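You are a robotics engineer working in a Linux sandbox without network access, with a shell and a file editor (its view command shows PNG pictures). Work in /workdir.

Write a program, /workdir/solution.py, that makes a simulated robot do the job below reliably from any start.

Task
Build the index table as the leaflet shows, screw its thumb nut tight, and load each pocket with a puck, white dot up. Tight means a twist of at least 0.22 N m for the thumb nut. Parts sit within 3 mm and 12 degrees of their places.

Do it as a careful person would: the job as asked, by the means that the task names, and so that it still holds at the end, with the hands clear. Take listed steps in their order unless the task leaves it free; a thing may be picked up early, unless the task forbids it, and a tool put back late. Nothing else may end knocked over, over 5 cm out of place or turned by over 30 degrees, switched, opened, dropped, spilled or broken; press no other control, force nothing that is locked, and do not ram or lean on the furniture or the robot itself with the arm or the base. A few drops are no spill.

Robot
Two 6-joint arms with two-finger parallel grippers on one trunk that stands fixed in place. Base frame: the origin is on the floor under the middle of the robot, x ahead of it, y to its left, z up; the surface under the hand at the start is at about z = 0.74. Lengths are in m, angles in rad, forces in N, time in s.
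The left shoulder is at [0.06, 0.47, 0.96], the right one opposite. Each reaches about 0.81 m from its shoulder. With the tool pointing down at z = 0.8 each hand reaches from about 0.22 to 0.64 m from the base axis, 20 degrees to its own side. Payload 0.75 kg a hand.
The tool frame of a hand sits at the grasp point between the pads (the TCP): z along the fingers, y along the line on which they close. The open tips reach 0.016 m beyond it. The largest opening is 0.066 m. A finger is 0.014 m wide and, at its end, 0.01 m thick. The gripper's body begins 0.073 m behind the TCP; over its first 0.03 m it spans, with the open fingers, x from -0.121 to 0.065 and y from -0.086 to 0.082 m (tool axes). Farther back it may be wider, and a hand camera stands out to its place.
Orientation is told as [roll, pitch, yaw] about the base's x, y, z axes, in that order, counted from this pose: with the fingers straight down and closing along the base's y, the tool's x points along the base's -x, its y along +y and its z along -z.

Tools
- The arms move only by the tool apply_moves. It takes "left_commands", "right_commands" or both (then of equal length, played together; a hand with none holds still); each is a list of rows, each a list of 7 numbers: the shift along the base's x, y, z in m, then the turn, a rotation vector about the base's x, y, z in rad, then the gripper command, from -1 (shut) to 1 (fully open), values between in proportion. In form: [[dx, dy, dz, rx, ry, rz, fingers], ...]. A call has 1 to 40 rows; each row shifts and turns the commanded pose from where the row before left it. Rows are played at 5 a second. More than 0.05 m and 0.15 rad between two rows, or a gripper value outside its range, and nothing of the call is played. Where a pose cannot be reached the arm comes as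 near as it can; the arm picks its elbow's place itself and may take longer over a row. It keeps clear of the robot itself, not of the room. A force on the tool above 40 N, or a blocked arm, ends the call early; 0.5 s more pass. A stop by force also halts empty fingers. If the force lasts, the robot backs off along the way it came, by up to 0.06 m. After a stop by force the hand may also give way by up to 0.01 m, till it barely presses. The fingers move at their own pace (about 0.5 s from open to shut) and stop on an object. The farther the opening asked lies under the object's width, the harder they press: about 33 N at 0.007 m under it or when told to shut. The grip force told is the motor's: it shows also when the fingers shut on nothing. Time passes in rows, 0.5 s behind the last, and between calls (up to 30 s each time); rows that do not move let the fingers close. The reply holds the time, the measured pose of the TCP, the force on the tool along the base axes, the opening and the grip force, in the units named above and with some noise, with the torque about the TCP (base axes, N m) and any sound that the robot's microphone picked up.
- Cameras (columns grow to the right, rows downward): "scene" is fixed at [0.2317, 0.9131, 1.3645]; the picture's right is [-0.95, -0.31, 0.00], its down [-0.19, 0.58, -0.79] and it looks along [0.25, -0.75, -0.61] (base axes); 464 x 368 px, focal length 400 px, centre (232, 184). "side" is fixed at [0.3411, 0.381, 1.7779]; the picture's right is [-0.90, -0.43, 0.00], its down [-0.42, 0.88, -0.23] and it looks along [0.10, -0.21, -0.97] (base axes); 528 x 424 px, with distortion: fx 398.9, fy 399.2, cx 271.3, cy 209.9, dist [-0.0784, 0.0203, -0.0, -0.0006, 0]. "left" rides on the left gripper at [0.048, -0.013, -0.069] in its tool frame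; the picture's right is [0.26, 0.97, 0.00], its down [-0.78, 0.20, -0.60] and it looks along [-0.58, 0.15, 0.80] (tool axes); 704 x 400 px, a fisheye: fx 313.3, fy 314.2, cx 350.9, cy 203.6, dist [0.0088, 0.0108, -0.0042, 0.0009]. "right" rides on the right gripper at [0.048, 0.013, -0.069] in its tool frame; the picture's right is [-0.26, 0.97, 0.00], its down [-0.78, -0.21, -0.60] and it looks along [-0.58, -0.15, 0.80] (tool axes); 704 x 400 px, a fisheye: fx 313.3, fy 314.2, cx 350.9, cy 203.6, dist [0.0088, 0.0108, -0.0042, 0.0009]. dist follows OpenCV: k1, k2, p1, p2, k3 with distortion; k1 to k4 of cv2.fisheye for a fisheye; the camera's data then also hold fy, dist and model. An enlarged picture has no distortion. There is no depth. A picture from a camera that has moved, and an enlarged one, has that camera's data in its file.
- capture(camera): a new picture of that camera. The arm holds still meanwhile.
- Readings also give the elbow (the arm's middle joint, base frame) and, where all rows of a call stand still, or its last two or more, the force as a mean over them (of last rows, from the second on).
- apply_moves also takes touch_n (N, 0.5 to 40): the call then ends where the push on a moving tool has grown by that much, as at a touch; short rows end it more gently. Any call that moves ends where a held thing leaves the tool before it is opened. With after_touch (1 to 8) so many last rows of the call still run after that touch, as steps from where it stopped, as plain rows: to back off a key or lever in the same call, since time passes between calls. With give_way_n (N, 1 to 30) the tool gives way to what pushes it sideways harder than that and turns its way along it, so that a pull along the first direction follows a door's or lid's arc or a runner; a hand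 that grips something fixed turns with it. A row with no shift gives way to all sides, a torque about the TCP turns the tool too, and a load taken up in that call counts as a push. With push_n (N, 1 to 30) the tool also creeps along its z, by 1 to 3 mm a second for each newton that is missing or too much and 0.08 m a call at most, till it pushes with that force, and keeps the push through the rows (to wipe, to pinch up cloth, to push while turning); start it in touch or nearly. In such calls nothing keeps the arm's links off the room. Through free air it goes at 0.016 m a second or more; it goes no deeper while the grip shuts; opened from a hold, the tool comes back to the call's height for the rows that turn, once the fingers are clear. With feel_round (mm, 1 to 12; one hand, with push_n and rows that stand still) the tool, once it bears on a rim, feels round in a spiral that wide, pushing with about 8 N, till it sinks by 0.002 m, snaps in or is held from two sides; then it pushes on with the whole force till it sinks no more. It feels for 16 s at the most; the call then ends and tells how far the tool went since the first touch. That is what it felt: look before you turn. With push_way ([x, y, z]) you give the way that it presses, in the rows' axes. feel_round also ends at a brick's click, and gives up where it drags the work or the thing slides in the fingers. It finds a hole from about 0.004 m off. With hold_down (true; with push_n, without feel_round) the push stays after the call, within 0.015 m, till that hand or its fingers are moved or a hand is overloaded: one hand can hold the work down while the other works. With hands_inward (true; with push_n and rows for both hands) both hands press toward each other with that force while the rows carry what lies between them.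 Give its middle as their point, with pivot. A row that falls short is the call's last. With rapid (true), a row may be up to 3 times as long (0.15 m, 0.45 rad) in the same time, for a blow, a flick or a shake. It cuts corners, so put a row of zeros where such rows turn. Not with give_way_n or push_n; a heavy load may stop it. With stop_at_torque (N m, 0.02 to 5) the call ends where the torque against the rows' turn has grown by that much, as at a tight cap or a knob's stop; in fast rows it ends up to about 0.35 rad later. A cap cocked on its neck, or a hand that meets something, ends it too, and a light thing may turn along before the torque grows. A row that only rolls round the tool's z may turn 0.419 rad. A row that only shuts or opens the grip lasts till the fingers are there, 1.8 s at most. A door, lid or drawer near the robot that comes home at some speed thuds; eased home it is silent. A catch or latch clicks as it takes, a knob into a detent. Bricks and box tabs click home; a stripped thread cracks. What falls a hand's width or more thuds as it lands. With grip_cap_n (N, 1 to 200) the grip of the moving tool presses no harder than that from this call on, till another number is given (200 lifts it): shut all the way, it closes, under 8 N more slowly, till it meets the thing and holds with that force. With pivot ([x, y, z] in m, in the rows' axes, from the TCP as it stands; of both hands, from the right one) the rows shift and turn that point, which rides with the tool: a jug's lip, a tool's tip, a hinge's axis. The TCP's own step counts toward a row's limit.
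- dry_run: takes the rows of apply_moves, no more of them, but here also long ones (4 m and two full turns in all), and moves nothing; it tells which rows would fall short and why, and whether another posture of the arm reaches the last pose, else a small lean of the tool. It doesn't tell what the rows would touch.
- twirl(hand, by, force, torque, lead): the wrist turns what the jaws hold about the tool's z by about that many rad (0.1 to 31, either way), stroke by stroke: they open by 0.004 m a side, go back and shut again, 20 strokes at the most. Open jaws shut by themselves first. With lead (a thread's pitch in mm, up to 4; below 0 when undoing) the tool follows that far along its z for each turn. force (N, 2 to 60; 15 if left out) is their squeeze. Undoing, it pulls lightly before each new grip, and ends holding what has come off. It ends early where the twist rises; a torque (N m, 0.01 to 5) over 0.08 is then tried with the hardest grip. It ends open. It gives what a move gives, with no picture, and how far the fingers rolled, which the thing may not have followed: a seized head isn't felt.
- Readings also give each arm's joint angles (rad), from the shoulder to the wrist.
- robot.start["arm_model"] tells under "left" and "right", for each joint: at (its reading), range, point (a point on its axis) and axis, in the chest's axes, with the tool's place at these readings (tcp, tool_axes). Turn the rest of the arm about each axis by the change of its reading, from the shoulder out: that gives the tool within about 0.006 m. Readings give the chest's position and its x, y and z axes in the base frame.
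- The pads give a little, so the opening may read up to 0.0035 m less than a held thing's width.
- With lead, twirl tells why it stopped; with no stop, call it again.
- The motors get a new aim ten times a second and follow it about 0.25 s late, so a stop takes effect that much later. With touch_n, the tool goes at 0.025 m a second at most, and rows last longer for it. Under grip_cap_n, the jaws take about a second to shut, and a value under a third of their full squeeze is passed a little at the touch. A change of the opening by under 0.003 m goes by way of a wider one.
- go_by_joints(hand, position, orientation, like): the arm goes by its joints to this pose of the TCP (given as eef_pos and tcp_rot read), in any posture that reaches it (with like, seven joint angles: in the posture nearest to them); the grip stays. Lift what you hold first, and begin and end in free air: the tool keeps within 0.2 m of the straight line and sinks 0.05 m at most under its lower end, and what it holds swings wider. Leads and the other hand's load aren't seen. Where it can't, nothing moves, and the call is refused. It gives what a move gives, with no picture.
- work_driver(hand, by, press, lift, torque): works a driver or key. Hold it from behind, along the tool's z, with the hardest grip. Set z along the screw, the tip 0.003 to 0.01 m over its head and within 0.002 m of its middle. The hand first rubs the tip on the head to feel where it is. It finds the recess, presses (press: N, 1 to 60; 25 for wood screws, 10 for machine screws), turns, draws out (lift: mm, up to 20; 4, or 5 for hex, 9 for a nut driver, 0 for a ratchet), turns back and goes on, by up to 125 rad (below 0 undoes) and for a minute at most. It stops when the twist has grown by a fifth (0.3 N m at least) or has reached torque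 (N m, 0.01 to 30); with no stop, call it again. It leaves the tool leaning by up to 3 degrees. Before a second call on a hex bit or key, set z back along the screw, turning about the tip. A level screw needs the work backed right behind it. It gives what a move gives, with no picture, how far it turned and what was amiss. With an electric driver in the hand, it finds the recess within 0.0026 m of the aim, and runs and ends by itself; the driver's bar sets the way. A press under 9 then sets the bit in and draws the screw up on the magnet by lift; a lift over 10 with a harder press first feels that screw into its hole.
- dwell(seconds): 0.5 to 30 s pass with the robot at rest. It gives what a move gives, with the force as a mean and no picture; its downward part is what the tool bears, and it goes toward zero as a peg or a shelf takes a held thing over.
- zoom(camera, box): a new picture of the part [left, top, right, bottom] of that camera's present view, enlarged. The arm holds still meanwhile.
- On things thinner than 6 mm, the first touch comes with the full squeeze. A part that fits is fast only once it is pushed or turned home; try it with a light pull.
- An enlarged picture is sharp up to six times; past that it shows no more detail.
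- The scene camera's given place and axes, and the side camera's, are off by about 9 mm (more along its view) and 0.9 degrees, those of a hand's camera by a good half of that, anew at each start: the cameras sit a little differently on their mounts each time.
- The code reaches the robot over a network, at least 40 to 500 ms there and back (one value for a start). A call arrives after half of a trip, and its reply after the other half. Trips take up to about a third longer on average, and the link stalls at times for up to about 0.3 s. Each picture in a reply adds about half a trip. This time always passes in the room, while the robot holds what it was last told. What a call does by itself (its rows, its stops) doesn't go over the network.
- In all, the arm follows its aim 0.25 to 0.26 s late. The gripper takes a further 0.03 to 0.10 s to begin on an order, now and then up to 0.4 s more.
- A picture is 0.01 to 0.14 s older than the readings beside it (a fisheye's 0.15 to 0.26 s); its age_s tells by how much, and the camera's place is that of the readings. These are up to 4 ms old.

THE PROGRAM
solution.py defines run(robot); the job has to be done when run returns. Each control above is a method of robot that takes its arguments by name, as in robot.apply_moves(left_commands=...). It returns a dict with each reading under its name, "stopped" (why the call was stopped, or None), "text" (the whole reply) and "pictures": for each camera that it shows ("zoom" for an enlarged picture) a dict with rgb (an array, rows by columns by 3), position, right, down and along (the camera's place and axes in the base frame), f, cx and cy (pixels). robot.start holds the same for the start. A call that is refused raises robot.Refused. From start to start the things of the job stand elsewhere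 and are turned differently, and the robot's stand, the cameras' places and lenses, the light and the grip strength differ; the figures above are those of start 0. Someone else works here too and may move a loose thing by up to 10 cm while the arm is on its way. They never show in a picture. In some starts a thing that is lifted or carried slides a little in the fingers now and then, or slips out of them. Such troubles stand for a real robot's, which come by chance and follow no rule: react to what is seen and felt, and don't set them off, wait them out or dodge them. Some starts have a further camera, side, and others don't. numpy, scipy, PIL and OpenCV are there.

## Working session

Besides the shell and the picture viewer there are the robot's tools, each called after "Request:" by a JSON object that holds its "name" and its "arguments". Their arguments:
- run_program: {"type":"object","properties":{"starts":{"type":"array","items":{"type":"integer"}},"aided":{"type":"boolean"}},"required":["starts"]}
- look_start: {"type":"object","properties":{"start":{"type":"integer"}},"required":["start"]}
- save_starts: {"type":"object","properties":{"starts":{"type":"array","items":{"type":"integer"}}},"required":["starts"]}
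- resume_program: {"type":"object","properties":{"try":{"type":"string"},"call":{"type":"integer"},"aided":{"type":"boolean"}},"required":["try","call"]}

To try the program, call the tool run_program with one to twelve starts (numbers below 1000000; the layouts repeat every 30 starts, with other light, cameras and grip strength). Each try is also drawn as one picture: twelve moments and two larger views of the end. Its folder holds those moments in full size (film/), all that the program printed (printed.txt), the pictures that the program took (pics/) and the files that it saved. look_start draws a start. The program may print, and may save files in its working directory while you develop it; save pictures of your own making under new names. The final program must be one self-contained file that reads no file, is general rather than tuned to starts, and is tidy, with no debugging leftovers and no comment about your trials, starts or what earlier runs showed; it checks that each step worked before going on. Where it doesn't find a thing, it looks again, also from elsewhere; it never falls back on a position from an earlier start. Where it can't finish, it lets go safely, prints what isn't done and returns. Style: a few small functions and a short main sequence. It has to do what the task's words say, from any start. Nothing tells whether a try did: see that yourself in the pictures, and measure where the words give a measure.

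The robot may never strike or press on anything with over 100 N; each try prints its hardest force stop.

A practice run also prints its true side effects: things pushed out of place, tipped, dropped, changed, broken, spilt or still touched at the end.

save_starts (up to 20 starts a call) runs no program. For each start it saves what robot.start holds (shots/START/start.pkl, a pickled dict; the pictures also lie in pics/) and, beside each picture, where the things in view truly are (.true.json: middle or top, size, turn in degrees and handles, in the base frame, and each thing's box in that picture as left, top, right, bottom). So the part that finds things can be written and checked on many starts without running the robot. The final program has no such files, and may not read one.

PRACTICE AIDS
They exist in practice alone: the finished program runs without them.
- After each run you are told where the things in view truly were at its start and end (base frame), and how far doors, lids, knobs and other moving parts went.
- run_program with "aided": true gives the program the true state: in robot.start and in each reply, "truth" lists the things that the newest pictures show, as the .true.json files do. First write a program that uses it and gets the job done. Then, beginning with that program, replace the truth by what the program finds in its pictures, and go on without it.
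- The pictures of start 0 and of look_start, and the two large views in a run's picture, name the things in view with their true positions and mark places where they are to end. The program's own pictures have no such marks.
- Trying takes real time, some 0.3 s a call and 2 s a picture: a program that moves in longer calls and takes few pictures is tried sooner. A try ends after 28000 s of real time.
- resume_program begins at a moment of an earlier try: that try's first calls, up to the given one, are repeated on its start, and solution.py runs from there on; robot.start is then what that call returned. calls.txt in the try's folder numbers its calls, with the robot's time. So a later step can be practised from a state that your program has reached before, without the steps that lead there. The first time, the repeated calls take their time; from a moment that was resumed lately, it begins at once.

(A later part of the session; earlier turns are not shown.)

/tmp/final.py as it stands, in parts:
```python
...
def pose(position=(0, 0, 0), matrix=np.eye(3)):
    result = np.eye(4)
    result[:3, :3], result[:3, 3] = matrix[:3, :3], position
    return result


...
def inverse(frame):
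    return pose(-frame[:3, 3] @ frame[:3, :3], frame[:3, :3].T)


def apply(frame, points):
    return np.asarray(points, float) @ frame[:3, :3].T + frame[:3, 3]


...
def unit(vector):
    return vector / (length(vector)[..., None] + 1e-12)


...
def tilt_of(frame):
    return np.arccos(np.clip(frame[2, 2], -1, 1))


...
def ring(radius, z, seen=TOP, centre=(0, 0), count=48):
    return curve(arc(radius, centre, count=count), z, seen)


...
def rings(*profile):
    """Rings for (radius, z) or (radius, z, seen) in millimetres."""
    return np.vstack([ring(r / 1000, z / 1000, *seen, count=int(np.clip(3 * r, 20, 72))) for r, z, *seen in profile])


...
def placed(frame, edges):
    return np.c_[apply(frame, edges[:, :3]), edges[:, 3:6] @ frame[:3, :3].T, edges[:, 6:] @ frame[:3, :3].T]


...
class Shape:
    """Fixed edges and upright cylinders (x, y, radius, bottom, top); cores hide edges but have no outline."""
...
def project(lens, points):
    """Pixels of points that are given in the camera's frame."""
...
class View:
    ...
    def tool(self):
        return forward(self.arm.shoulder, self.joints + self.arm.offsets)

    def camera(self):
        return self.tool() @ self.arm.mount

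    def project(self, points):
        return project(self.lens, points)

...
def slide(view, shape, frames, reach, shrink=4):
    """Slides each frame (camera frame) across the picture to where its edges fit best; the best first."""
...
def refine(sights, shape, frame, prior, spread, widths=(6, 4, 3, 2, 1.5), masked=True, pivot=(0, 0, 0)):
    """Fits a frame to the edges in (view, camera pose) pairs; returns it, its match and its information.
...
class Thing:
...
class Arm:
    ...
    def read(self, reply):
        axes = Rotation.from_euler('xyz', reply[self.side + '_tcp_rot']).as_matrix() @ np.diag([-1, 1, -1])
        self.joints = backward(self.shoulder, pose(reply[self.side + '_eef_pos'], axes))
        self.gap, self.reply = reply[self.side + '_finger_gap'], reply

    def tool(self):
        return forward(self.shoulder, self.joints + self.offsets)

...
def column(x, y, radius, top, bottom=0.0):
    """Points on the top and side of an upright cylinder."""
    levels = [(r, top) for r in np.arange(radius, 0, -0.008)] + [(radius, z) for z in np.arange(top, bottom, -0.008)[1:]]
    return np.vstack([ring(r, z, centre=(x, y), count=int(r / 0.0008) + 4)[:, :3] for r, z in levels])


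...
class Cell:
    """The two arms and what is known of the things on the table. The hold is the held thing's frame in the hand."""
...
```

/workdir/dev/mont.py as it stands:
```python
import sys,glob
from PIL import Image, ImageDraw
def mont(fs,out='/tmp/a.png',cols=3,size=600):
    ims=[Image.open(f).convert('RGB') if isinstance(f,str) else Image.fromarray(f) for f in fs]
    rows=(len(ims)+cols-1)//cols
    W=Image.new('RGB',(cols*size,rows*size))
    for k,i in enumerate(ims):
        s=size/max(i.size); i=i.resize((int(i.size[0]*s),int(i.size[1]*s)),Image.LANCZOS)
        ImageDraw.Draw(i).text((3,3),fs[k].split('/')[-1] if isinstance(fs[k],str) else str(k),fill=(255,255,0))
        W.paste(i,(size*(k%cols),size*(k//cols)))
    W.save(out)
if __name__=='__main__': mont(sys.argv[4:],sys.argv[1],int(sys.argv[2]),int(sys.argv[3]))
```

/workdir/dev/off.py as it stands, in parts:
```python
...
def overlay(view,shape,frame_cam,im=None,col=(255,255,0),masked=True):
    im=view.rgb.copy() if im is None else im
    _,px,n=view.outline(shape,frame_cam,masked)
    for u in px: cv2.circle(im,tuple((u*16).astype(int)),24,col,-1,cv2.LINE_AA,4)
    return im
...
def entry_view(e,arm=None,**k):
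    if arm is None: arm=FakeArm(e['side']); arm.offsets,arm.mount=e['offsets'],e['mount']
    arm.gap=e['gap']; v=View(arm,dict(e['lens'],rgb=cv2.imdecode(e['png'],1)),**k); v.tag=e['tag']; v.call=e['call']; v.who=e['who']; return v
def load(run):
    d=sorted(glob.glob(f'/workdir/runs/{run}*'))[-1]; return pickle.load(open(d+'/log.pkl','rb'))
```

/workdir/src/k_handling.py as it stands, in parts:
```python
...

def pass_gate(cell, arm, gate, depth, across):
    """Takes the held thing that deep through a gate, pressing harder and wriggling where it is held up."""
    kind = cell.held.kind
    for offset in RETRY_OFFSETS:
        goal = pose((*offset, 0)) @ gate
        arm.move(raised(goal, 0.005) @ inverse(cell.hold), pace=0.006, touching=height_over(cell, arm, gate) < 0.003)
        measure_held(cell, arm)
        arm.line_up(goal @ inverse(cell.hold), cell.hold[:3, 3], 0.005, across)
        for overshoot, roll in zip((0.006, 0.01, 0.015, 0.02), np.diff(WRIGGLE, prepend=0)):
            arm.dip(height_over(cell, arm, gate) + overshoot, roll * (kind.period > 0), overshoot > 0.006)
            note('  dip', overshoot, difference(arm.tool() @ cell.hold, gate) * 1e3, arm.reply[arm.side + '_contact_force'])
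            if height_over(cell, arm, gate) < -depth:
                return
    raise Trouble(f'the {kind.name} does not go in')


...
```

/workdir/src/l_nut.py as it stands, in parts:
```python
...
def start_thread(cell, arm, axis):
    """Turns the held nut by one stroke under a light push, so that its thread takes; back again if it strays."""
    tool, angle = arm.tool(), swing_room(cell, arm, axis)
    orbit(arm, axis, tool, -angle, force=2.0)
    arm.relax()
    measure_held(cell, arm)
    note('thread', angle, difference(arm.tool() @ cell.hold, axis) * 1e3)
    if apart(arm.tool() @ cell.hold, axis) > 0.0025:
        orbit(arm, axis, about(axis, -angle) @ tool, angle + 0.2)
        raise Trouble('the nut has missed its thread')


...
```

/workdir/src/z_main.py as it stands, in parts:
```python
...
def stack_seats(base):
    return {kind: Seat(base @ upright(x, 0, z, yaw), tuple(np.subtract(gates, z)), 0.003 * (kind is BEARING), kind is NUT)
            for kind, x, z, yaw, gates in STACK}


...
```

View /tmp/a.png

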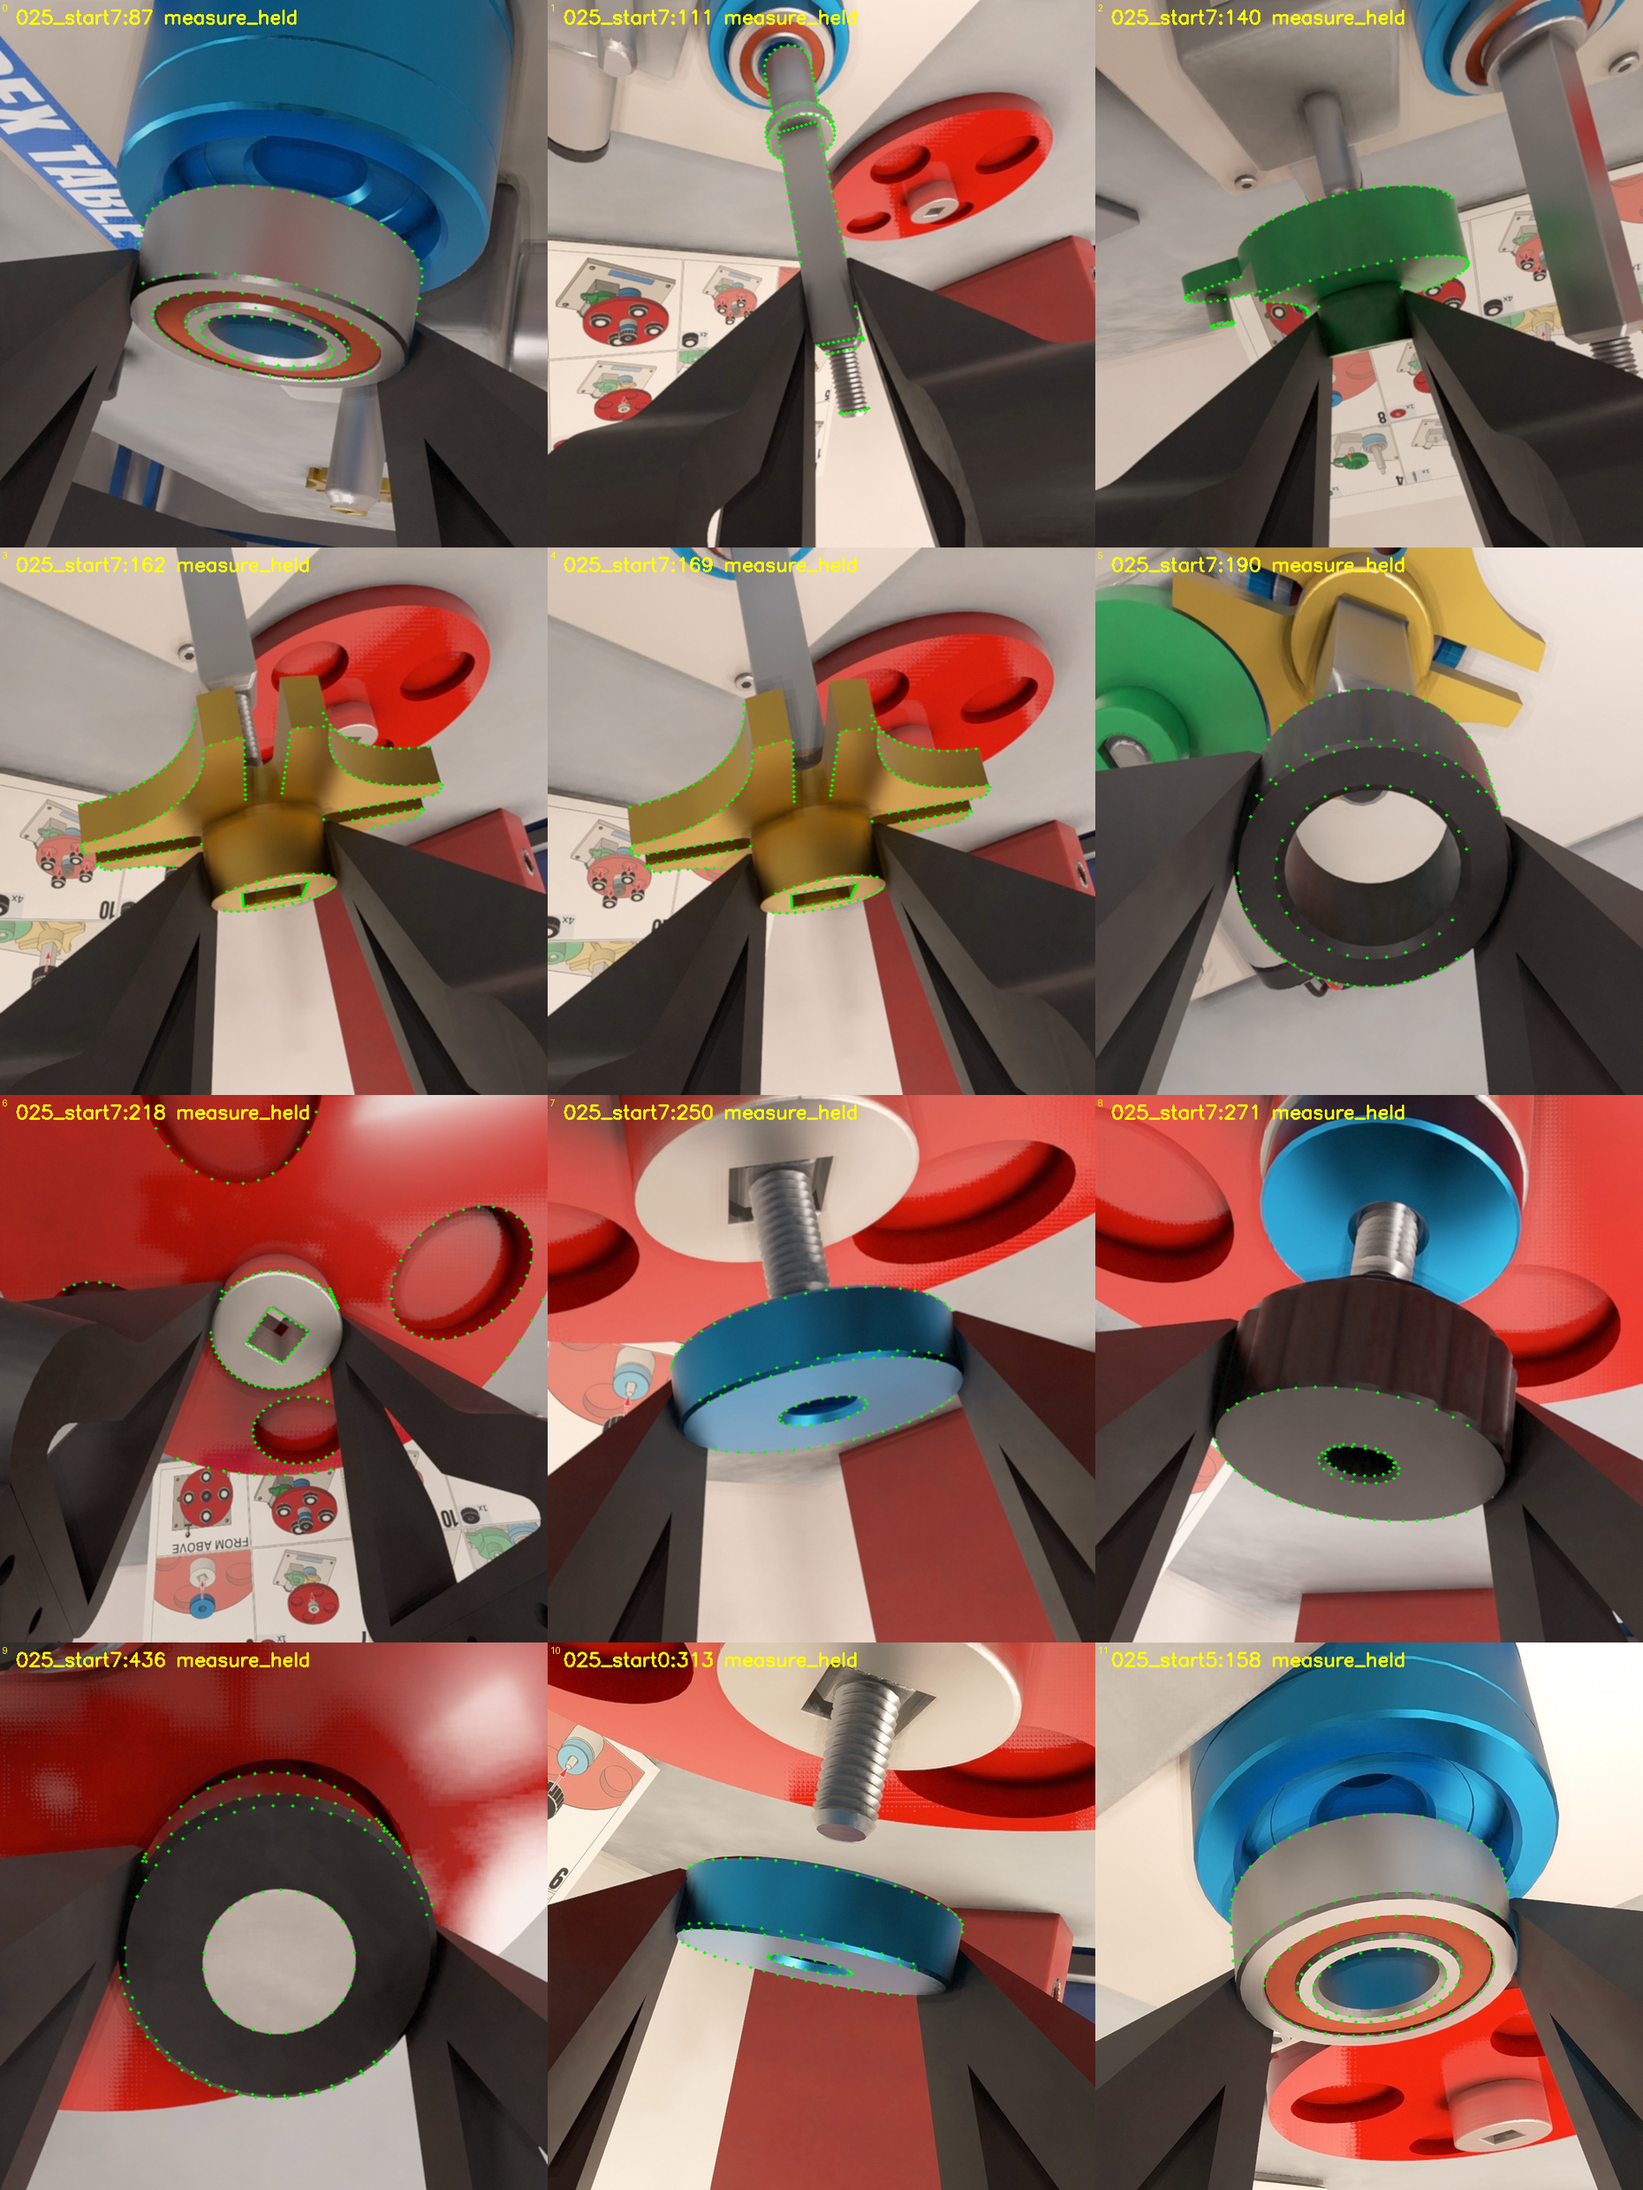

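```bash
cd /workdir; cat > dev/cells.py <<'EOF'
exec(open('/workdir/dev/off.py').read())
import re
KN={k.name:k for k in KINDS}
def rundir(run): return sorted(glob.glob(f'/workdir/runs/{run}*'))[-1]
def cell_from(run,call=None):
    ck=pickle.load(open(rundir(run)+'/ckpt.pkl','rb')); s=ck[call or max(ck)]
    cell=Cell.__new__(Cell); cell.arms=[]
    for d in s['arms']:
        a=Arm.__new__(Arm); a.__dict__.update(d); cell.arms.append(a)
    cell.base,cell.board,cell.hold=s['base'],s['board'],s['hold']; cell.things=[Thing(KN[n],f,x) for n,f,x in s['things']]
    cell.working=None if s['working'] is None else cell.arms[s['working']]; cell.held=None
    return cell
def notes(run):
    out=[]
    for l in open(rundir(run)+'/notes.txt'):
        m=re.match(r'\[(\d+)\] (.*)',l)
        if m: out.append((int(m[1]),m[2]))
    return out
EOF
cat > /tmp/lm.py <<'EOF'
exec(open('/workdir/dev/cells.py').read())
def joined(*parts):
    edges=[placed(f,s.edges) for f,s in parts]
    mv=lambda f,c:(*apply(f,(c[0],c[1],0))[:2],c[2],c[3]+f[2,3],c[4]+f[2,3])
    cyl=[mv(f,c) for f,s in parts for c in s.cylinders]; cores=[mv(f,c) for f,s in parts for c in s.solids[len(s.cylinders):]]
    return Shape(edges,cyl,cores)
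HOUSING=Shape([rings((17.8,35.5),(23.5,36.2))],[(0,0,0.0237,0.012,0.035)])
SHAFT=Shape([box(0.028,0.072,-0.022,0.022,0.04),ring(0.005,0.04,OUTSIDE,centre=(0.05,0),count=20)],[(0.05,0,0.005,0.04,0.064)])
S=stack_seats(np.eye(4)); P=lambda k:(S[k].frame,k.shape); I=np.eye(4)
MARK={BEARING:joined((I,HOUSING)),SPINDLE:joined((I,HOUSING),P(BEARING)),CRANK:joined((I,SHAFT),P(SPINDLE),P(BEARING)),CROSS:joined(P(SPINDLE),P(BEARING)),SLEEVE:joined(P(SPINDLE),P(CROSS)),WASHER:joined(P(DISC),P(SPINDLE)),NUT:joined(P(WASHER),P(SPINDLE),P(DISC))}
ims=[]
for run in sys.argv[1:]:
    L,St=load(run); N=notes(run); base=St['base']
    for i,e in enumerate(L):
        if e['who'][1]!='measure_held' or e['who'][2]!='pass_gate': continue
        k=KN[e['held']]
        if k not in MARK: continue
        v=entry_view(e); hold=L[i+1]['hold']; cam=v.camera()
        for x,r,h in k.bulk:
            px=v.project(apply(inverse(v.arm.mount)@hold,column(x,0,r+.001,h+.001,-.009)))
            cv2.fillConvexPoly(v.free,cv2.convexHull(px.astype(np.int32)),0)
        t=time.time()
        g=inverse(cam)@base; sh=MARK[k]; tool=v.tool()
        pivot=inverse(base)@tool@hold
        starts=[base]+[cam@f for f in slide(v,sh,[pose(g[:3,3]+d*unit(apply(inverse(v.arm.mount)@hold,(0,0,0))),g) for d in (-.003,0,.003)],.005)[:2]]
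        fits=[refine([(v,cam)],sh,pose(base[:3,3]+apply(s,pivot[:3,3])-apply(base,pivot[:3,3]),base),base,[.002,.002,.0015,.003,.003,.01],(10,6,4,3,2,1.5),pivot=pivot[:3,3]) for s in starts]
        f,m,info=max(fits,key=lambda f:f[1])
        d=(apply(f,pivot[:3,3])-apply(base,pivot[:3,3]))*1e3
        nxt=L[i+1]['call']; dips=[re.findall(r'\[(.*?)\]',t)[0].split()[:3] for c,t in N if e['call']<c<=nxt and 'dip' in t]
        after=[t for c,t in N if c>e['call'] and t.startswith('measure')][:1]
        print(run[4:],e['call'],k.name[-7:].ljust(7),e['side'][0],'lean %.1f'%(np.pi-tilt_of(tool)),'z %.0f'%((tool@hold)[2,3]*1e3-740),'m',[round(float(x[1]),2) for x in fits],'shift',d.round(1),'| after',after and re.findall(r'\[(.*?)\]',after[0])[0].split()[:3],'| dips',[x[2] for x in dips])
        im=overlay(v,sh,inverse(cam)@f); cv2.putText(im,f'{run} {e["call"]}',(20,30),0,.8,(255,255,0),2); ims.append(im)
mont(ims[:20],cols=5,size=400)
EOF
python3 /tmp/lm.py 025_start0 025_start1 025_start2 025_start4 025_start5 025_start7 025_start9 | tr -d "'"
```

```text
start0 98 bearing l lean 0.4 z 42 m [0.78, 0.78, 0.78] shift [ 0.3 -0.1 -0.5] | after [0.1, 0.2, -0.2] | dips [-5.0]
start0 141 spindle l lean 0.0 z 43 m [0.85, 0.85, 0.85] shift [ 0.1 -0.2 -0.9] | after [-0.4, -0.5, 0.3] | dips [-1.5, -2.1, -9.9]
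start0 199 e crank l lean 0.2 z 70 m [0.81, 0.81, 0.81] shift [-0.6  0.4 -1. ] | after [-0.3, 0.2, -0.3] | dips [-6.7]
start0 223 a cross l lean 0.3 z 132 m [0.84, 0.48, 0.84] shift [ 0.3 -0.2  0. ] | after [-0.4, -0.3, -0.6] | dips [-7.9]
start0 227 a cross l lean 0.3 z 116 m [0.73, 0.46, 0.73] shift [ 0.1  0.2 -0. ] | after [-0.4, -0.3, -0.6] | dips [-4.0]
start0 250  sleeve l lean 0.1 z 132 m [0.8, 0.8, 0.8] shift [-0.1  0.3 -0.4] | after [-0.5, 0.7, 0.2] | dips [-3.5]
start0 255  sleeve l lean 0.1 z 112 m [0.83, 0.82, 0.83] shift [-0.2  0.1 -0.8] | after [-0.5, 0.7, 0.2] | dips [-2.8, -6.5]
start0 313  washer l lean 0.9 z 135 m [0.82, 0.82, 0.82] shift [-0.3 -0.4 -0.1] | after [0.0, 0.0, 0.0] | dips [-1.4, -1.3, -1.5, -1.6]
start0 322  washer l lean 0.9 z 133 m [0.81, 0.81, 0.81] shift [-0.1 -0.7 -0.2] | after [0.0, 0.0, 0.0] | dips [-0.7, -0.8, -1.4, -3.9]
start1 113 bearing r lean 0.6 z 40 m [0.62, 0.62, 0.62] shift [ 0.4  0.5 -0.4] | after [-1.0, -1.5, 0.2] | dips [-0.9, -4.6]
start1 148 spindle r lean 0.6 z 46 m [0.81, 0.81, 0.81] shift [ 0.2 -0.9 -0.5] | after [0.2, -1.1, 0.5] | dips [-0.3, -0.5, -0.5, -0.5]
start1 165 spindle r lean 0.6 z 42 m [0.85, 0.85, 0.85] shift [ 0.5 -0.5 -0.5] | after [0.2, -1.1, 0.5] | dips [-1.7, -4.0]
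start1 196 e crank r lean 0.4 z 74 m [0.73, 0.56, 0.56] shift [-0.8 -2.2  2.2] | after [-0.1, -0.4, -1.4] | dips [-0.8, -0.8, -0.5, -1.0]
start1 204 e crank r lean 0.4 z 70 m [0.73, 0.57, 0.57] shift [-1.6 -2.9  1.2] | after [-0.1, -0.4, -1.4] | dips [-0.6, -0.7, -0.8, -0.8]
start1 217 e crank r lean 0.4 z 72 m [0.75, 0.52, 0.5] shift [-0.8 -2.4  1.5] | after [-0.1, -0.4, -1.4] | dips [-7.2]
start1 252 a cross l lean 0.3 z 136 m [0.82, 0.82, 0.82] shift [-0.6 -0.4  1.1] | after [0.6, 0.2, 0.3] | dips [-7.0]
start1 256 a cross l lean 0.3 z 114 m [0.77, 0.42, 0.77] shift [-0.3 -0.4  0.3] | after [0.6, 0.2, 0.3] | dips [-2.1, -5.3]
start1 283  sleeve l lean 0.2 z 133 m [0.82, 0.82, 0.82] shift [-0.1 -0.8 -0.2] | after [0.2, 0.3, 0.8] | dips [-3.3, -8.4]
start1 290  sleeve l lean 0.2 z 111 m [0.81, 0.81, 0.81] shift [-0.3 -0.8  0.2] | after [0.2, 0.3, 0.8] | dips [-0.7, -2.9, -10.5]
start1 362  washer l lean 0.2 z 133 m [0.91, 0.91, 0.91] shift [-0.4 -0.5  0.8] | after [0.2, -0.1, 1.7] | dips [-2.0, -4.8]
start1 389 umb nut l lean 0.4 z 133 m [0.68, 0.68, 0.68] shift [ 0.5 -0.3  1. ] | after [0.1, -0.1, 0.2] | dips [-0.9]
start2 146 bearing l lean 0.2 z 43 m [0.72, 0.72, 0.72] shift [ 0.1 -0.8  0.5] | after [-0.0, -0.3, -0.0] | dips [-5.3]
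start2 173 spindle r lean 0.3 z 47 m [0.82, 0.82, 0.82] shift [-0.2  0.5 -0.9] | after [-0.7, -0.0, 1.8] | dips [1.4, -0.1, -0.2, -0.0]
start2 184 spindle r lean 0.3 z 45 m [0.84, 0.83, 0.84] shift [-0.2  0.5 -0.9] | after [-0.7, -0.0, 1.8] | dips [4.4, -0.0, 0.1, -8.2]
start2 212 e crank r lean 0.1 z 73 m [0.68, 0.68, 0.69] shift [-3.  -1.   0.6] | after [0.0, 0.5, -0.7] | dips [-0.5, -5.0]
start2 235 a cross r lean 0.3 z 133 m [0.86, 0.44, 0.43] shift [-0.1  0.3  0.3] | after [0.4, 1.1, -0.9] | dips [-10.6]
start2 239 a cross r lean 0.3 z 111 m [0.0, 0.37, 0.0] shift [-2.8 -3.1 -0.4] | after [0.4, 1.1, -0.9] | dips [-1.6, -3.0, -8.9]
start2 272  sleeve l lean 0.1 z 135 m [0.82, 0.82, 0.82] shift [-0.3  0.1 -0.8] | after [-0.4, -0.7, 0.1] | dips [-2.4, -6.6]
start2 278  sleeve l lean 0.2 z 115 m [0.87, 0.87, 0.87] shift [-0.   0.5 -0.6] | after [-0.4, -0.7, 0.1] | dips [-6.4]
start2 346  washer r lean 0.3 z 132 m [0.92, 0.92, 0.92] shift [-0.2  0.3  0.4] | after [-0.9, 0.1, 0.3] | dips [-0.9, -5.8]
start2 380 umb nut l lean 0.3 z 132 m [0.73, 0.73, 0.73] shift [-0.2 -1.2  0.3] | after [-0.4, 0.3, 0.0] | dips [-1.3]
start4 145 bearing l lean 0.0 z 44 m [0.6, 0.6, 0.6] shift [ 0.8 -0.6  0.4] | after [0.2, 0.4, 0.8] | dips [-3.6]
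start4 175 spindle l lean 0.7 z 44 m [0.87, 0.87, 0.87] shift [0.9 0.8 0.7] | after [-0.1, -1.0, -0.0] | dips [0.1, 0.0, -0.3, 0.0]
start4 186 spindle l lean 0.7 z 47 m [0.9, 0.9, 0.9] shift [0.2 0.2 0.6] | after [-0.1, -1.0, -0.0] | dips [-1.1, -6.4]
start4 213 e crank l lean 0.3 z 69 m [0.77, 0.77, 0.77] shift [-0.   0.1  0.4] | after [0.1, 0.4, -0.0] | dips [-3.7]
start4 242 a cross l lean 0.0 z 132 m [0.0, 0.0, 0.0] shift [0. 0. 0.] | after [0.3, -0.0, -0.2] | dips [-3.6]
start4 248 a cross l lean 0.0 z 112 m [0.0, 0.0, 0.0] shift [0. 0. 0.] | after [0.3, -0.0, -0.2] | dips [1.3, 0.8, -11.2]
start4 295  sleeve l lean 0.2 z 127 m [0.79, 0.79, 0.79] shift [ 0.1  0.7 -0. ] | after [0.6, 0.0, 0.7] | dips [-4.0]
start4 303  sleeve l lean 0.2 z 115 m [0.8, 0.8, 0.8] shift [ 0.1  0.1 -0.2] | after [0.6, 0.0, 0.7] | dips [-4.5]
start4 389  washer l lean 0.0 z 132 m [0.68, 0.67, 0.68] shift [0.4 0.3 0.7] | after [0.4, 0.6, 0.8] | dips [-0.5, -0.8, -12.4]
start4 417 umb nut l lean 0.0 z 133 m [0.6, 0.48, 0.59] shift [0.9 0.6 1.1] | after [0.7, 0.5, -0.2] | dips [-1.0]
start5 158 bearing r lean 0.6 z 42 m [0.68, 0.74, 0.74] shift [-0.4 -0.4 -0.8] | after [-1.6, -2.4, -1.3] | dips [-1.7, -3.2]
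start7 87 bearing l lean 0.8 z 43 m [0.69, 0.55, 0.55] shift [-0.7 -0.9  0.5] | after [0.1, 0.5, 0.7] | dips [-1.5, -4.6]
start7 111 spindle r lean 0.7 z 44 m [0.85, 0.85, 0.85] shift [ 1.3 -0.   0.1] | after [1.4, 0.8, -1.7] | dips [-0.4, -2.0, -7.4]
start7 140 e crank r lean 0.9 z 72 m [0.51, 0.51, 0.51] shift [-0.1  0.6 -0.9] | after [-0.4, -0.5, -2.0] | dips [-3.5, -6.8]
start7 162 a cross r lean 0.7 z 133 m [0.96, 0.96, 0.96] shift [ 0.  -0.2  0. ] | after [0.4, 0.2, -0.2] | dips [1.5, -3.7]
start7 169 a cross r lean 0.7 z 114 m [0.9, 0.9, 0.89] shift [ 0.2 -0.6  0.5] | after [0.4, 0.2, -0.2] | dips [1.0, -6.5]
start7 190  sleeve l lean 0.0 z 133 m [0.67, 0.67, 0.67] shift [ 0.4 -1.4 -0.6] | after [-0.5, 0.2, 0.9] | dips [-2.6, -5.3]
start7 196  sleeve l lean 0.0 z 112 m [0.78, 0.78, 0.78] shift [-0.8  0.1 -0.5] | after [-0.5, 0.2, 0.9] | dips [-1.4, -8.9]
start7 250  washer r lean 0.7 z 132 m [0.84, 0.83, 0.83] shift [ 0.9 -0.1 -0.3] | after [-0.5, -0.3, 0.4] | dips [-7.5]
start7 271 umb nut l lean 0.6 z 132 m [0.66, 0.66, 0.66] shift [-1.2 -2.   1.3] | after [-0.2, -0.1, -0.1] | dips [-0.5]
start9 152 bearing l lean 0.0 z 42 m [0.81, 0.81, 0.81] shift [ 0.  -0.4 -0.3] | after [-0.5, -0.1, 0.1] | dips [-3.7]
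start9 176 spindle l lean 0.7 z 44 m [0.87, 0.87, 0.87] shift [-0.2  0.   0.1] | after [-0.3, -0.3, 0.3] | dips [-2.0, -4.6]
```

View /tmp/a.png

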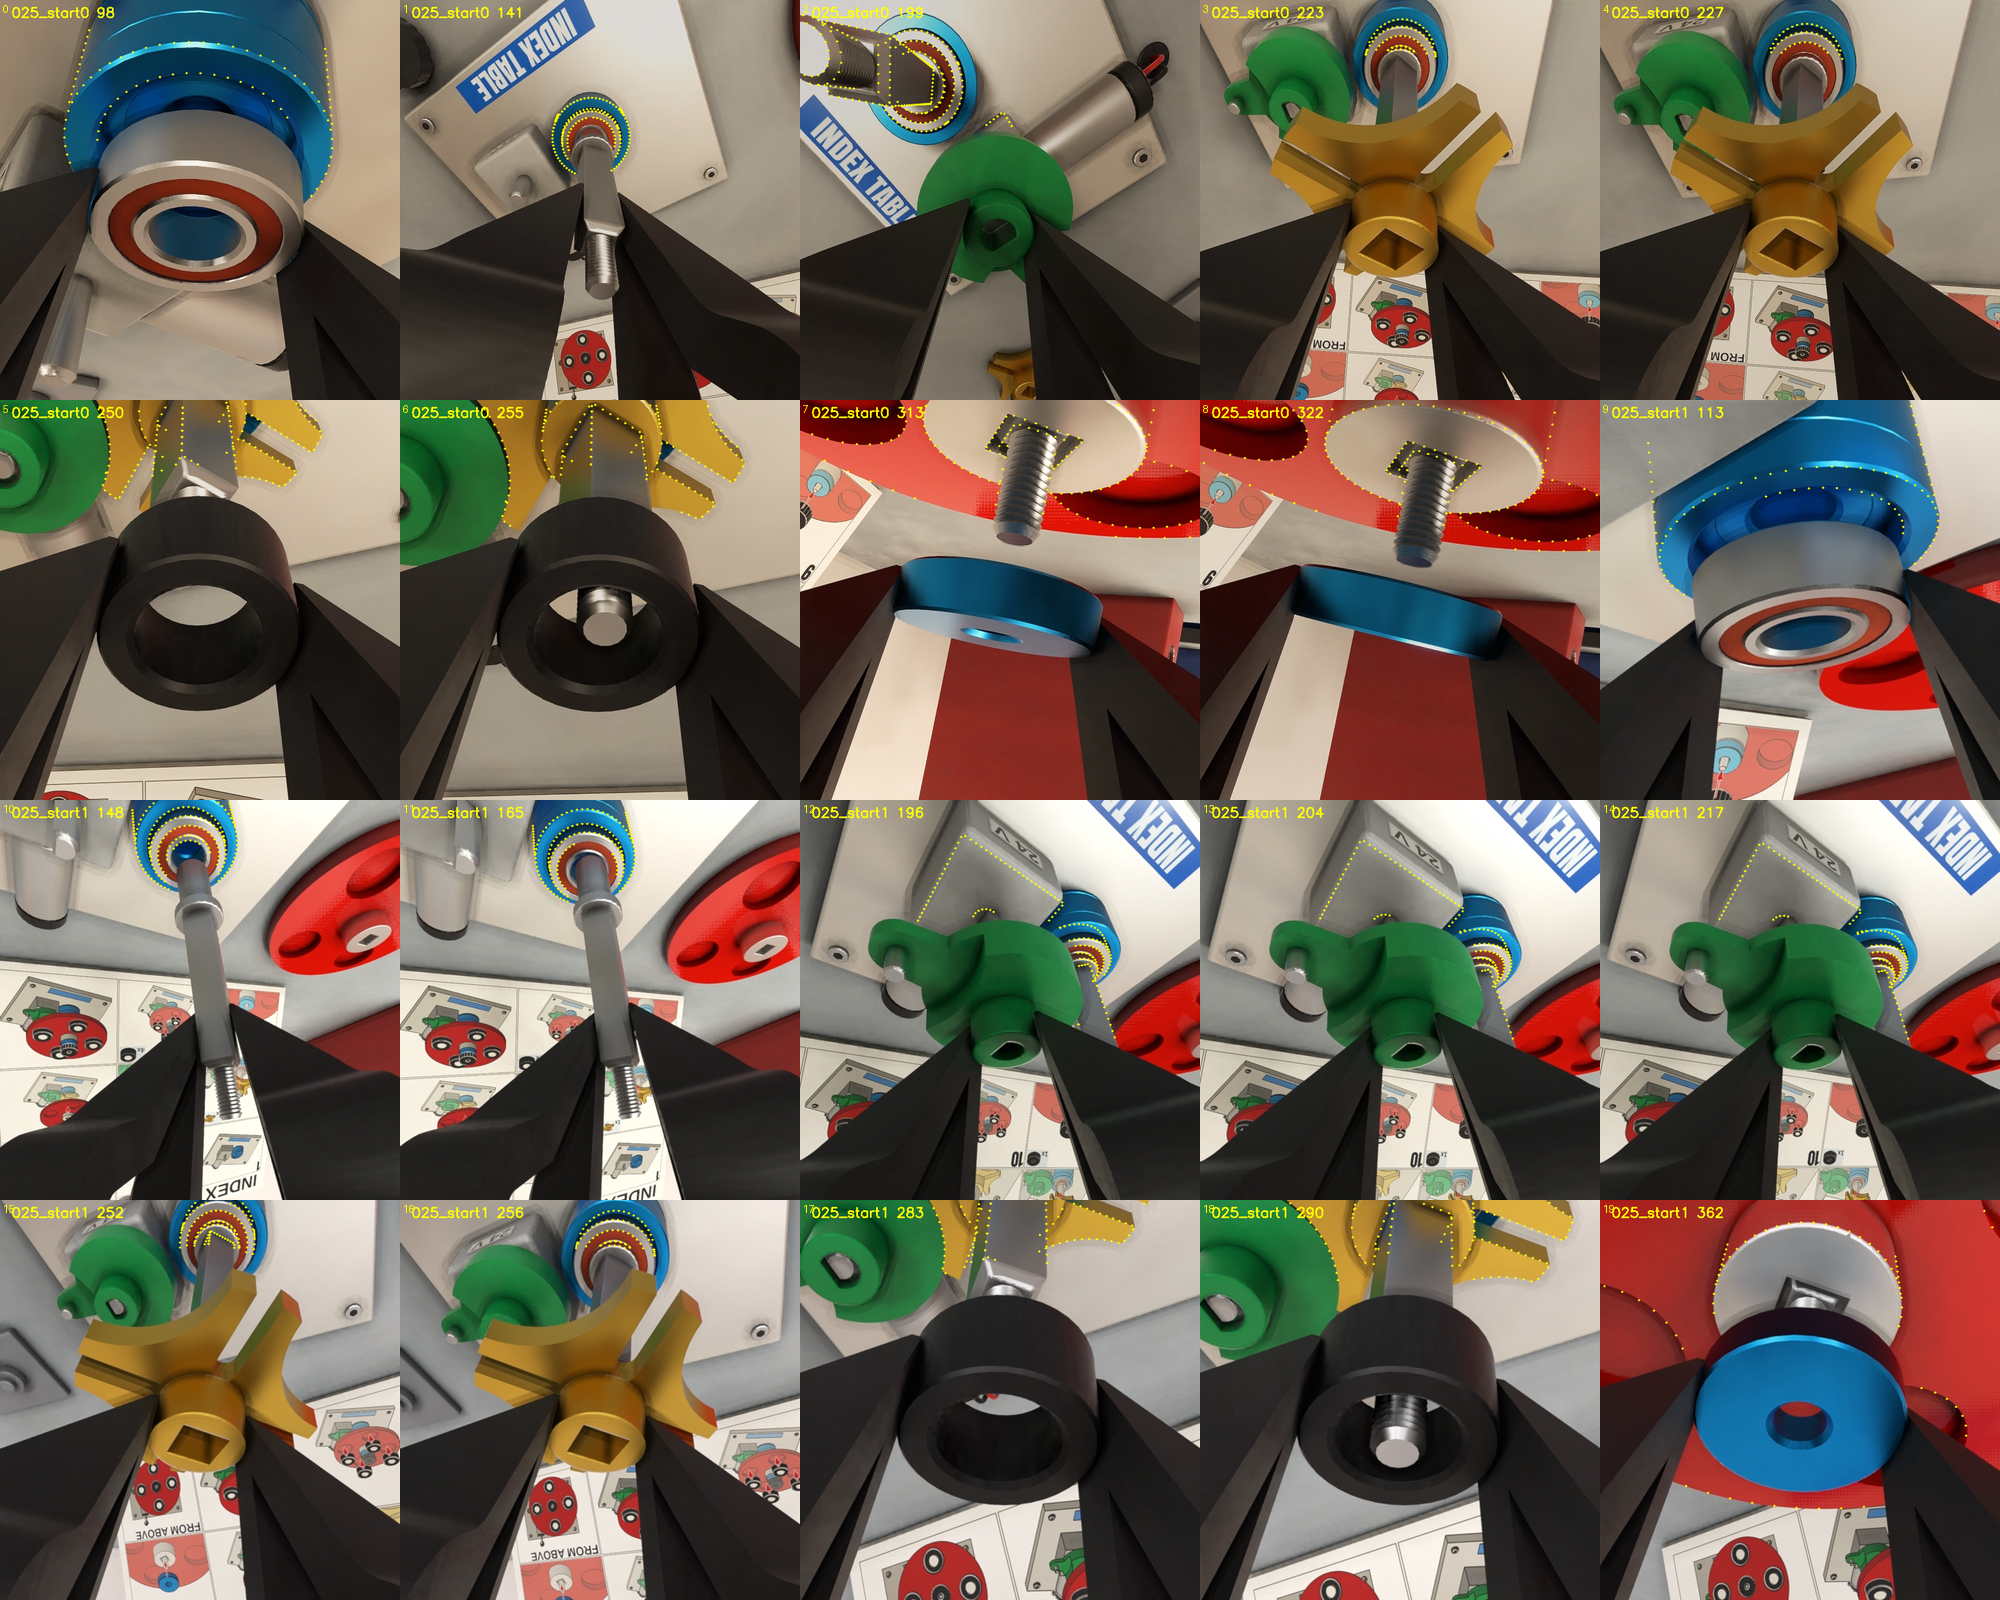

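```bash
cd /workdir; p(){ awk -v a=$2 -v b=$3 -F'[][]' '$2>=a && $2<=b' runs/025_start$1/notes.txt | cut -c1-150; echo; }; p 0 309 336; p 1 144 172; p 1 192 226; p 2 170 192; p 4 172 193; p 4 386 396; p 4 242 256
```

```text
[309] held clamp washer [0.79 0.79 0.79 0.79] [-1.2 0.1 0.9 -0.7 -7.2 -0.0] gap 0.0325
[313] held clamp washer [0.88 0.82 0.82 0.50] [0.8 0.4 -0.2 3.5 0.1 0.0] gap 0.0325
[315]   lined up [0.2 0.1 0.0 5.9 -2.1 -5.2] 0.3
[316]   dip 0.006 [0.9 -0.6 -1.4 1.5 -1.3 -3.3] [-1.00 1.50 2.10]
[317]   dip 0.01 [2.5 -1.0 -1.3 16.3 -9.1 -11.8] [-3.10 1.70 5.90]
[318]   dip 0.015 [5.1 -1.1 -1.5 37.1 -18.1 -20.5] [-2.70 1.40 7.90]
[319]   dip 0.02 [8.7 -1.0 -1.6 64.2 -31.0 -29.7] [-5.50 4.10 9.80]
[322] held clamp washer [0.80 0.82 0.82 0.82] [-3.5 -0.0 1.4 13.0 100.6 -0.0] gap 0.0327
[324]   lined up [0.2 0.2 0.0 9.7 2.2 -2.2] 0.5
[325]   dip 0.006 [-0.7 0.7 -0.7 0.1 1.7 1.4] [0.50 -0.20 1.30]
[326]   dip 0.01 [-0.7 1.1 -0.8 16.0 -0.5 1.7] [-2.40 1.40 3.50]
[327]   dip 0.015 [0.2 1.5 -1.4 41.2 -5.1 -3.3] [-2.50 0.50 6.50]
[328]   dip 0.02 [1.5 2.5 -3.9 68.1 -9.9 -8.6] [1.20 0.20 5.80]
[329]   sink 1.5 [3.1 1.5 12.3 6.5 -19.5 0.5] [-1.60 1.30 7.90]
[330]   sink 3 [3.2 2.2 10.1 14.5 -18.0 -0.4] [3.20 -2.80 10.90]
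[331]   sink 4.5 [3.2 2.7 8.9 16.7 -15.7 -0.3] [2.40 -1.10 14.30]
[332]   sink 6 [3.2 2.9 8.5 17.9 -14.5 -0.8] [-0.10 1.00 17.00]
[335] held clamp washer [0.26 0.33 0.27 0.27] [-5.8 0.3 -11.4 -12.6 59.0 0.0] gap 0.0319

[144] held spindle [0.72 0.72 0.72 0.72] [-2.5 -0.0 -0.5 -0.4 32.3 -0.0] gap 0.0114
[148] held spindle [0.76 0.67 0.76 0.67] [0.3 0.1 -0.1 -0.8 -15.9 -0.0] gap 0.0114
[158]   lined up [-0.2 1.2 0.0 7.8 -2.4 5.5] 4.6
[159]   dip 0.006 [0.7 2.4 -0.3 6.0 -5.8 2.6] [2.10 3.10 -0.50]
[160]   dip 0.01 [2.9 5.1 -0.5 16.0 -15.6 4.7] [2.50 2.50 2.90]
[161]   dip 0.015 [4.9 8.4 -0.5 41.8 -13.0 -24.6] [-1.20 -1.00 3.10]
[162]   dip 0.02 [7.5 10.3 -0.5 20.8 -54.9 44.3] [0.20 1.90 6.40]
[165] held spindle [0.75 0.74 0.75 0.75] [-1.8 0.4 0.1 0.7 19.9 -0.0] gap 0.0114

[193] held drive crank [0.82 0.82 0.82 0.82] [-0.3 0.2 -0.3 -3.8 -10.0 0.9] gap 0.0199
[196] held drive crank [0.75 0.75 0.75 0.75] [-0.6 0.3 -0.3 1.4 15.2 0.6] gap 0.0199
[198]   lined up [0.1 0.5 0.0 -0.1 -1.4 1.8] 0.8
[199]   dip 0.006 [-0.6 -0.0 -0.8 -0.8 8.0 -0.7] [-3.00 -3.60 0.70]
[200]   dip 0.01 [-1.6 0.9 -0.8 1.0 12.6 -1.0] [-9.30 -8.60 0.20]
[201]   dip 0.015 [-1.3 3.0 -0.5 14.1 23.9 -34.9] [3.80 2.80 3.60]
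[202]   dip 0.02 [0.5 5.1 -1.0 3.9 -0.2 37.0] [3.50 3.70 7.30]
[204] held drive crank [0.77 0.77 0.77 0.77] [-0.2 0.3 0.0 1.1 12.3 -7.4] gap 0.0199
[210]   lined up [-0.0 -0.2 0.0 1.1 9.4 1.5] 1.4
[211]   dip 0.006 [-0.4 0.5 -0.6 -2.0 -5.4 -0.9] [-0.30 -1.10 0.30]
[212]   dip 0.01 [-1.7 0.3 -0.7 -7.1 0.7 -1.1] [-6.00 -6.90 0.40]
[213]   dip 0.015 [-1.8 1.1 -0.8 4.7 18.4 -36.4] [-4.50 -5.60 2.80]
[214]   dip 0.02 [-0.1 2.4 -0.8 -11.1 -5.2 35.1] [3.10 1.90 6.30]
[217] held drive crank [0.76 0.76 0.76 0.76] [-0.0 0.3 0.0 0.8 -1.7 -1.4] gap 0.0199
[226]   lined up [0.8 -0.2 0.0 -10.1 -10.4 -4.2] -1.4

[170] held spindle [0.72 0.72 0.64 0.58] [-0.1 -0.3 0.8 0.6 -12.5 -0.1] gap 0.0111
[173] held spindle [0.84 0.84 0.84 0.84] [-1.8 0.1 0.2 3.7 11.7 -0.2] gap 0.0111
[178]   lined up [0.0 -0.1 0.0 -4.3 -0.9 0.7] -0.2
[179]   dip 0.006 [0.5 1.9 1.4 8.6 0.4 -2.1] [-0.90 -0.10 -1.30]
[180]   dip 0.01 [2.1 3.5 -0.1 11.5 -2.4 -1.1] [0.40 -0.40 0.40]
[181]   dip 0.015 [2.4 6.6 -0.2 23.5 4.2 -34.8] [4.80 5.80 5.90]
[182]   dip 0.02 [4.4 7.0 -0.0 7.5 -10.2 42.4] [-2.50 -2.70 5.60]
[184] held spindle [0.87 0.87 0.87 0.87] [-0.1 0.3 -0.1 6.5 2.9 -0.1] gap 0.0111
[188]   lined up [-0.1 0.2 0.0 -1.3 -1.0 -0.9] 0.6
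[189]   dip 0.006 [1.6 1.0 4.4 3.4 -2.4 0.4] [4.60 6.10 -1.60]
[190]   dip 0.01 [-0.5 -1.5 -0.0 -8.7 8.1 0.3] [2.50 2.90 -1.10]
[191]   dip 0.015 [-1.1 -0.8 0.1 -2.1 18.1 -38.2] [1.10 0.40 0.90]
[192]   dip 0.02 [-0.4 -0.8 -8.2 -23.3 9.5 35.9] [7.70 9.50 0.50]

[172] held spindle [0.71 0.71 0.71 0.71] [-0.6 0.9 -0.5 9.4 18.4 -0.1] gap 0.0114
[175] held spindle [0.59 0.72 0.72 0.72] [0.4 0.6 -1.8 5.8 -13.6 -0.1] gap 0.0114
[179]   lined up [-0.0 -0.3 0.0 4.8 -7.0 -2.7] 0.6
[180]   dip 0.006 [-0.8 -0.9 0.1 -10.0 8.9 2.8] [-1.30 1.60 0.70]
[181]   dip 0.01 [-1.3 -2.0 0.0 -17.5 17.1 8.6] [0.50 0.90 4.10]
[182]   dip 0.015 [-1.0 -3.7 -0.3 -47.1 16.7 -10.0] [-3.20 3.20 8.20]
[183]   dip 0.02 [-2.8 -4.5 0.0 -35.6 71.8 57.5] [2.50 0.20 10.60]
[186] held spindle [0.76 0.76 0.76 0.76] [-0.7 0.8 0.1 8.2 7.2 -0.0] gap 0.0114
[189]   lined up [-0.0 0.1 0.0 -5.4 2.9 1.3] 0.7
[190]   dip 0.006 [0.0 -0.4 -1.1 5.4 -2.6 -1.2] [-1.50 0.00 -0.90]
[191]   dip 0.01 [0.5 0.6 -6.4 8.0 0.8 2.4] [2.00 -0.80 -0.60]
[192]   sink 1.5 [0.8 0.5 -0.2 3.3 -0.2 -2.0] [2.60 -0.70 1.40]

[389] held clamp washer [0.78 0.78 0.78 0.77] [0.0 0.1 0.0 -3.6 -5.7 -0.0] gap 0.0325
[391]   lined up [0.4 0.4 0.0 3.0 -5.8 -0.9] -0.4
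[392]   dip 0.006 [-0.1 -0.8 -0.5 -3.4 6.2 0.9] [-1.90 1.40 4.40]
[393]   dip 0.01 [0.7 -1.2 -0.8 -2.2 7.8 1.1] [-3.40 2.00 7.30]
[394]   dip 0.015 [0.5 0.2 -12.4 10.1 24.9 1.0] [1.80 -1.00 0.80]
[395]   sink 1.5 [1.2 1.1 0.0 -1.4 -1.5 0.6] [1.30 -0.10 3.50]

[242] held geneva cross [0.83 0.83 0.83 0.83] [-0.1 0.2 -0.4 -2.8 -1.7 -137.1] gap 0.0235
[244]   lined up [-0.3 0.7 0.0 3.6 1.7 -1.2] -1.1
[245]   dip 0.006 [-1.1 0.4 -3.6 2.7 8.8 -0.6] [-1.80 1.10 -2.20]
[248] held geneva cross [0.85 0.85 0.85 0.85] [-0.0 0.2 0.1 -4.1 1.5 -1.0] gap 0.0235
[251]   lined up [-0.2 0.4 0.0 -2.5 -4.9 -2.3] -0.3
[252]   dip 0.006 [2.8 -2.0 1.3 -2.4 -1.3 2.2] [-3.70 1.70 5.70]
[253]   dip 0.01 [4.5 -3.9 0.8 -5.8 -3.5 2.1] [-0.90 0.60 10.30]
[254]   dip 0.015 [4.2 -3.1 -11.2 4.3 11.2 -35.2] [1.70 -1.30 0.00]
[255]   sink 1.5 [2.2 -1.6 -0.3 -4.7 -6.9 -2.3] [1.10 -1.40 2.70]
```

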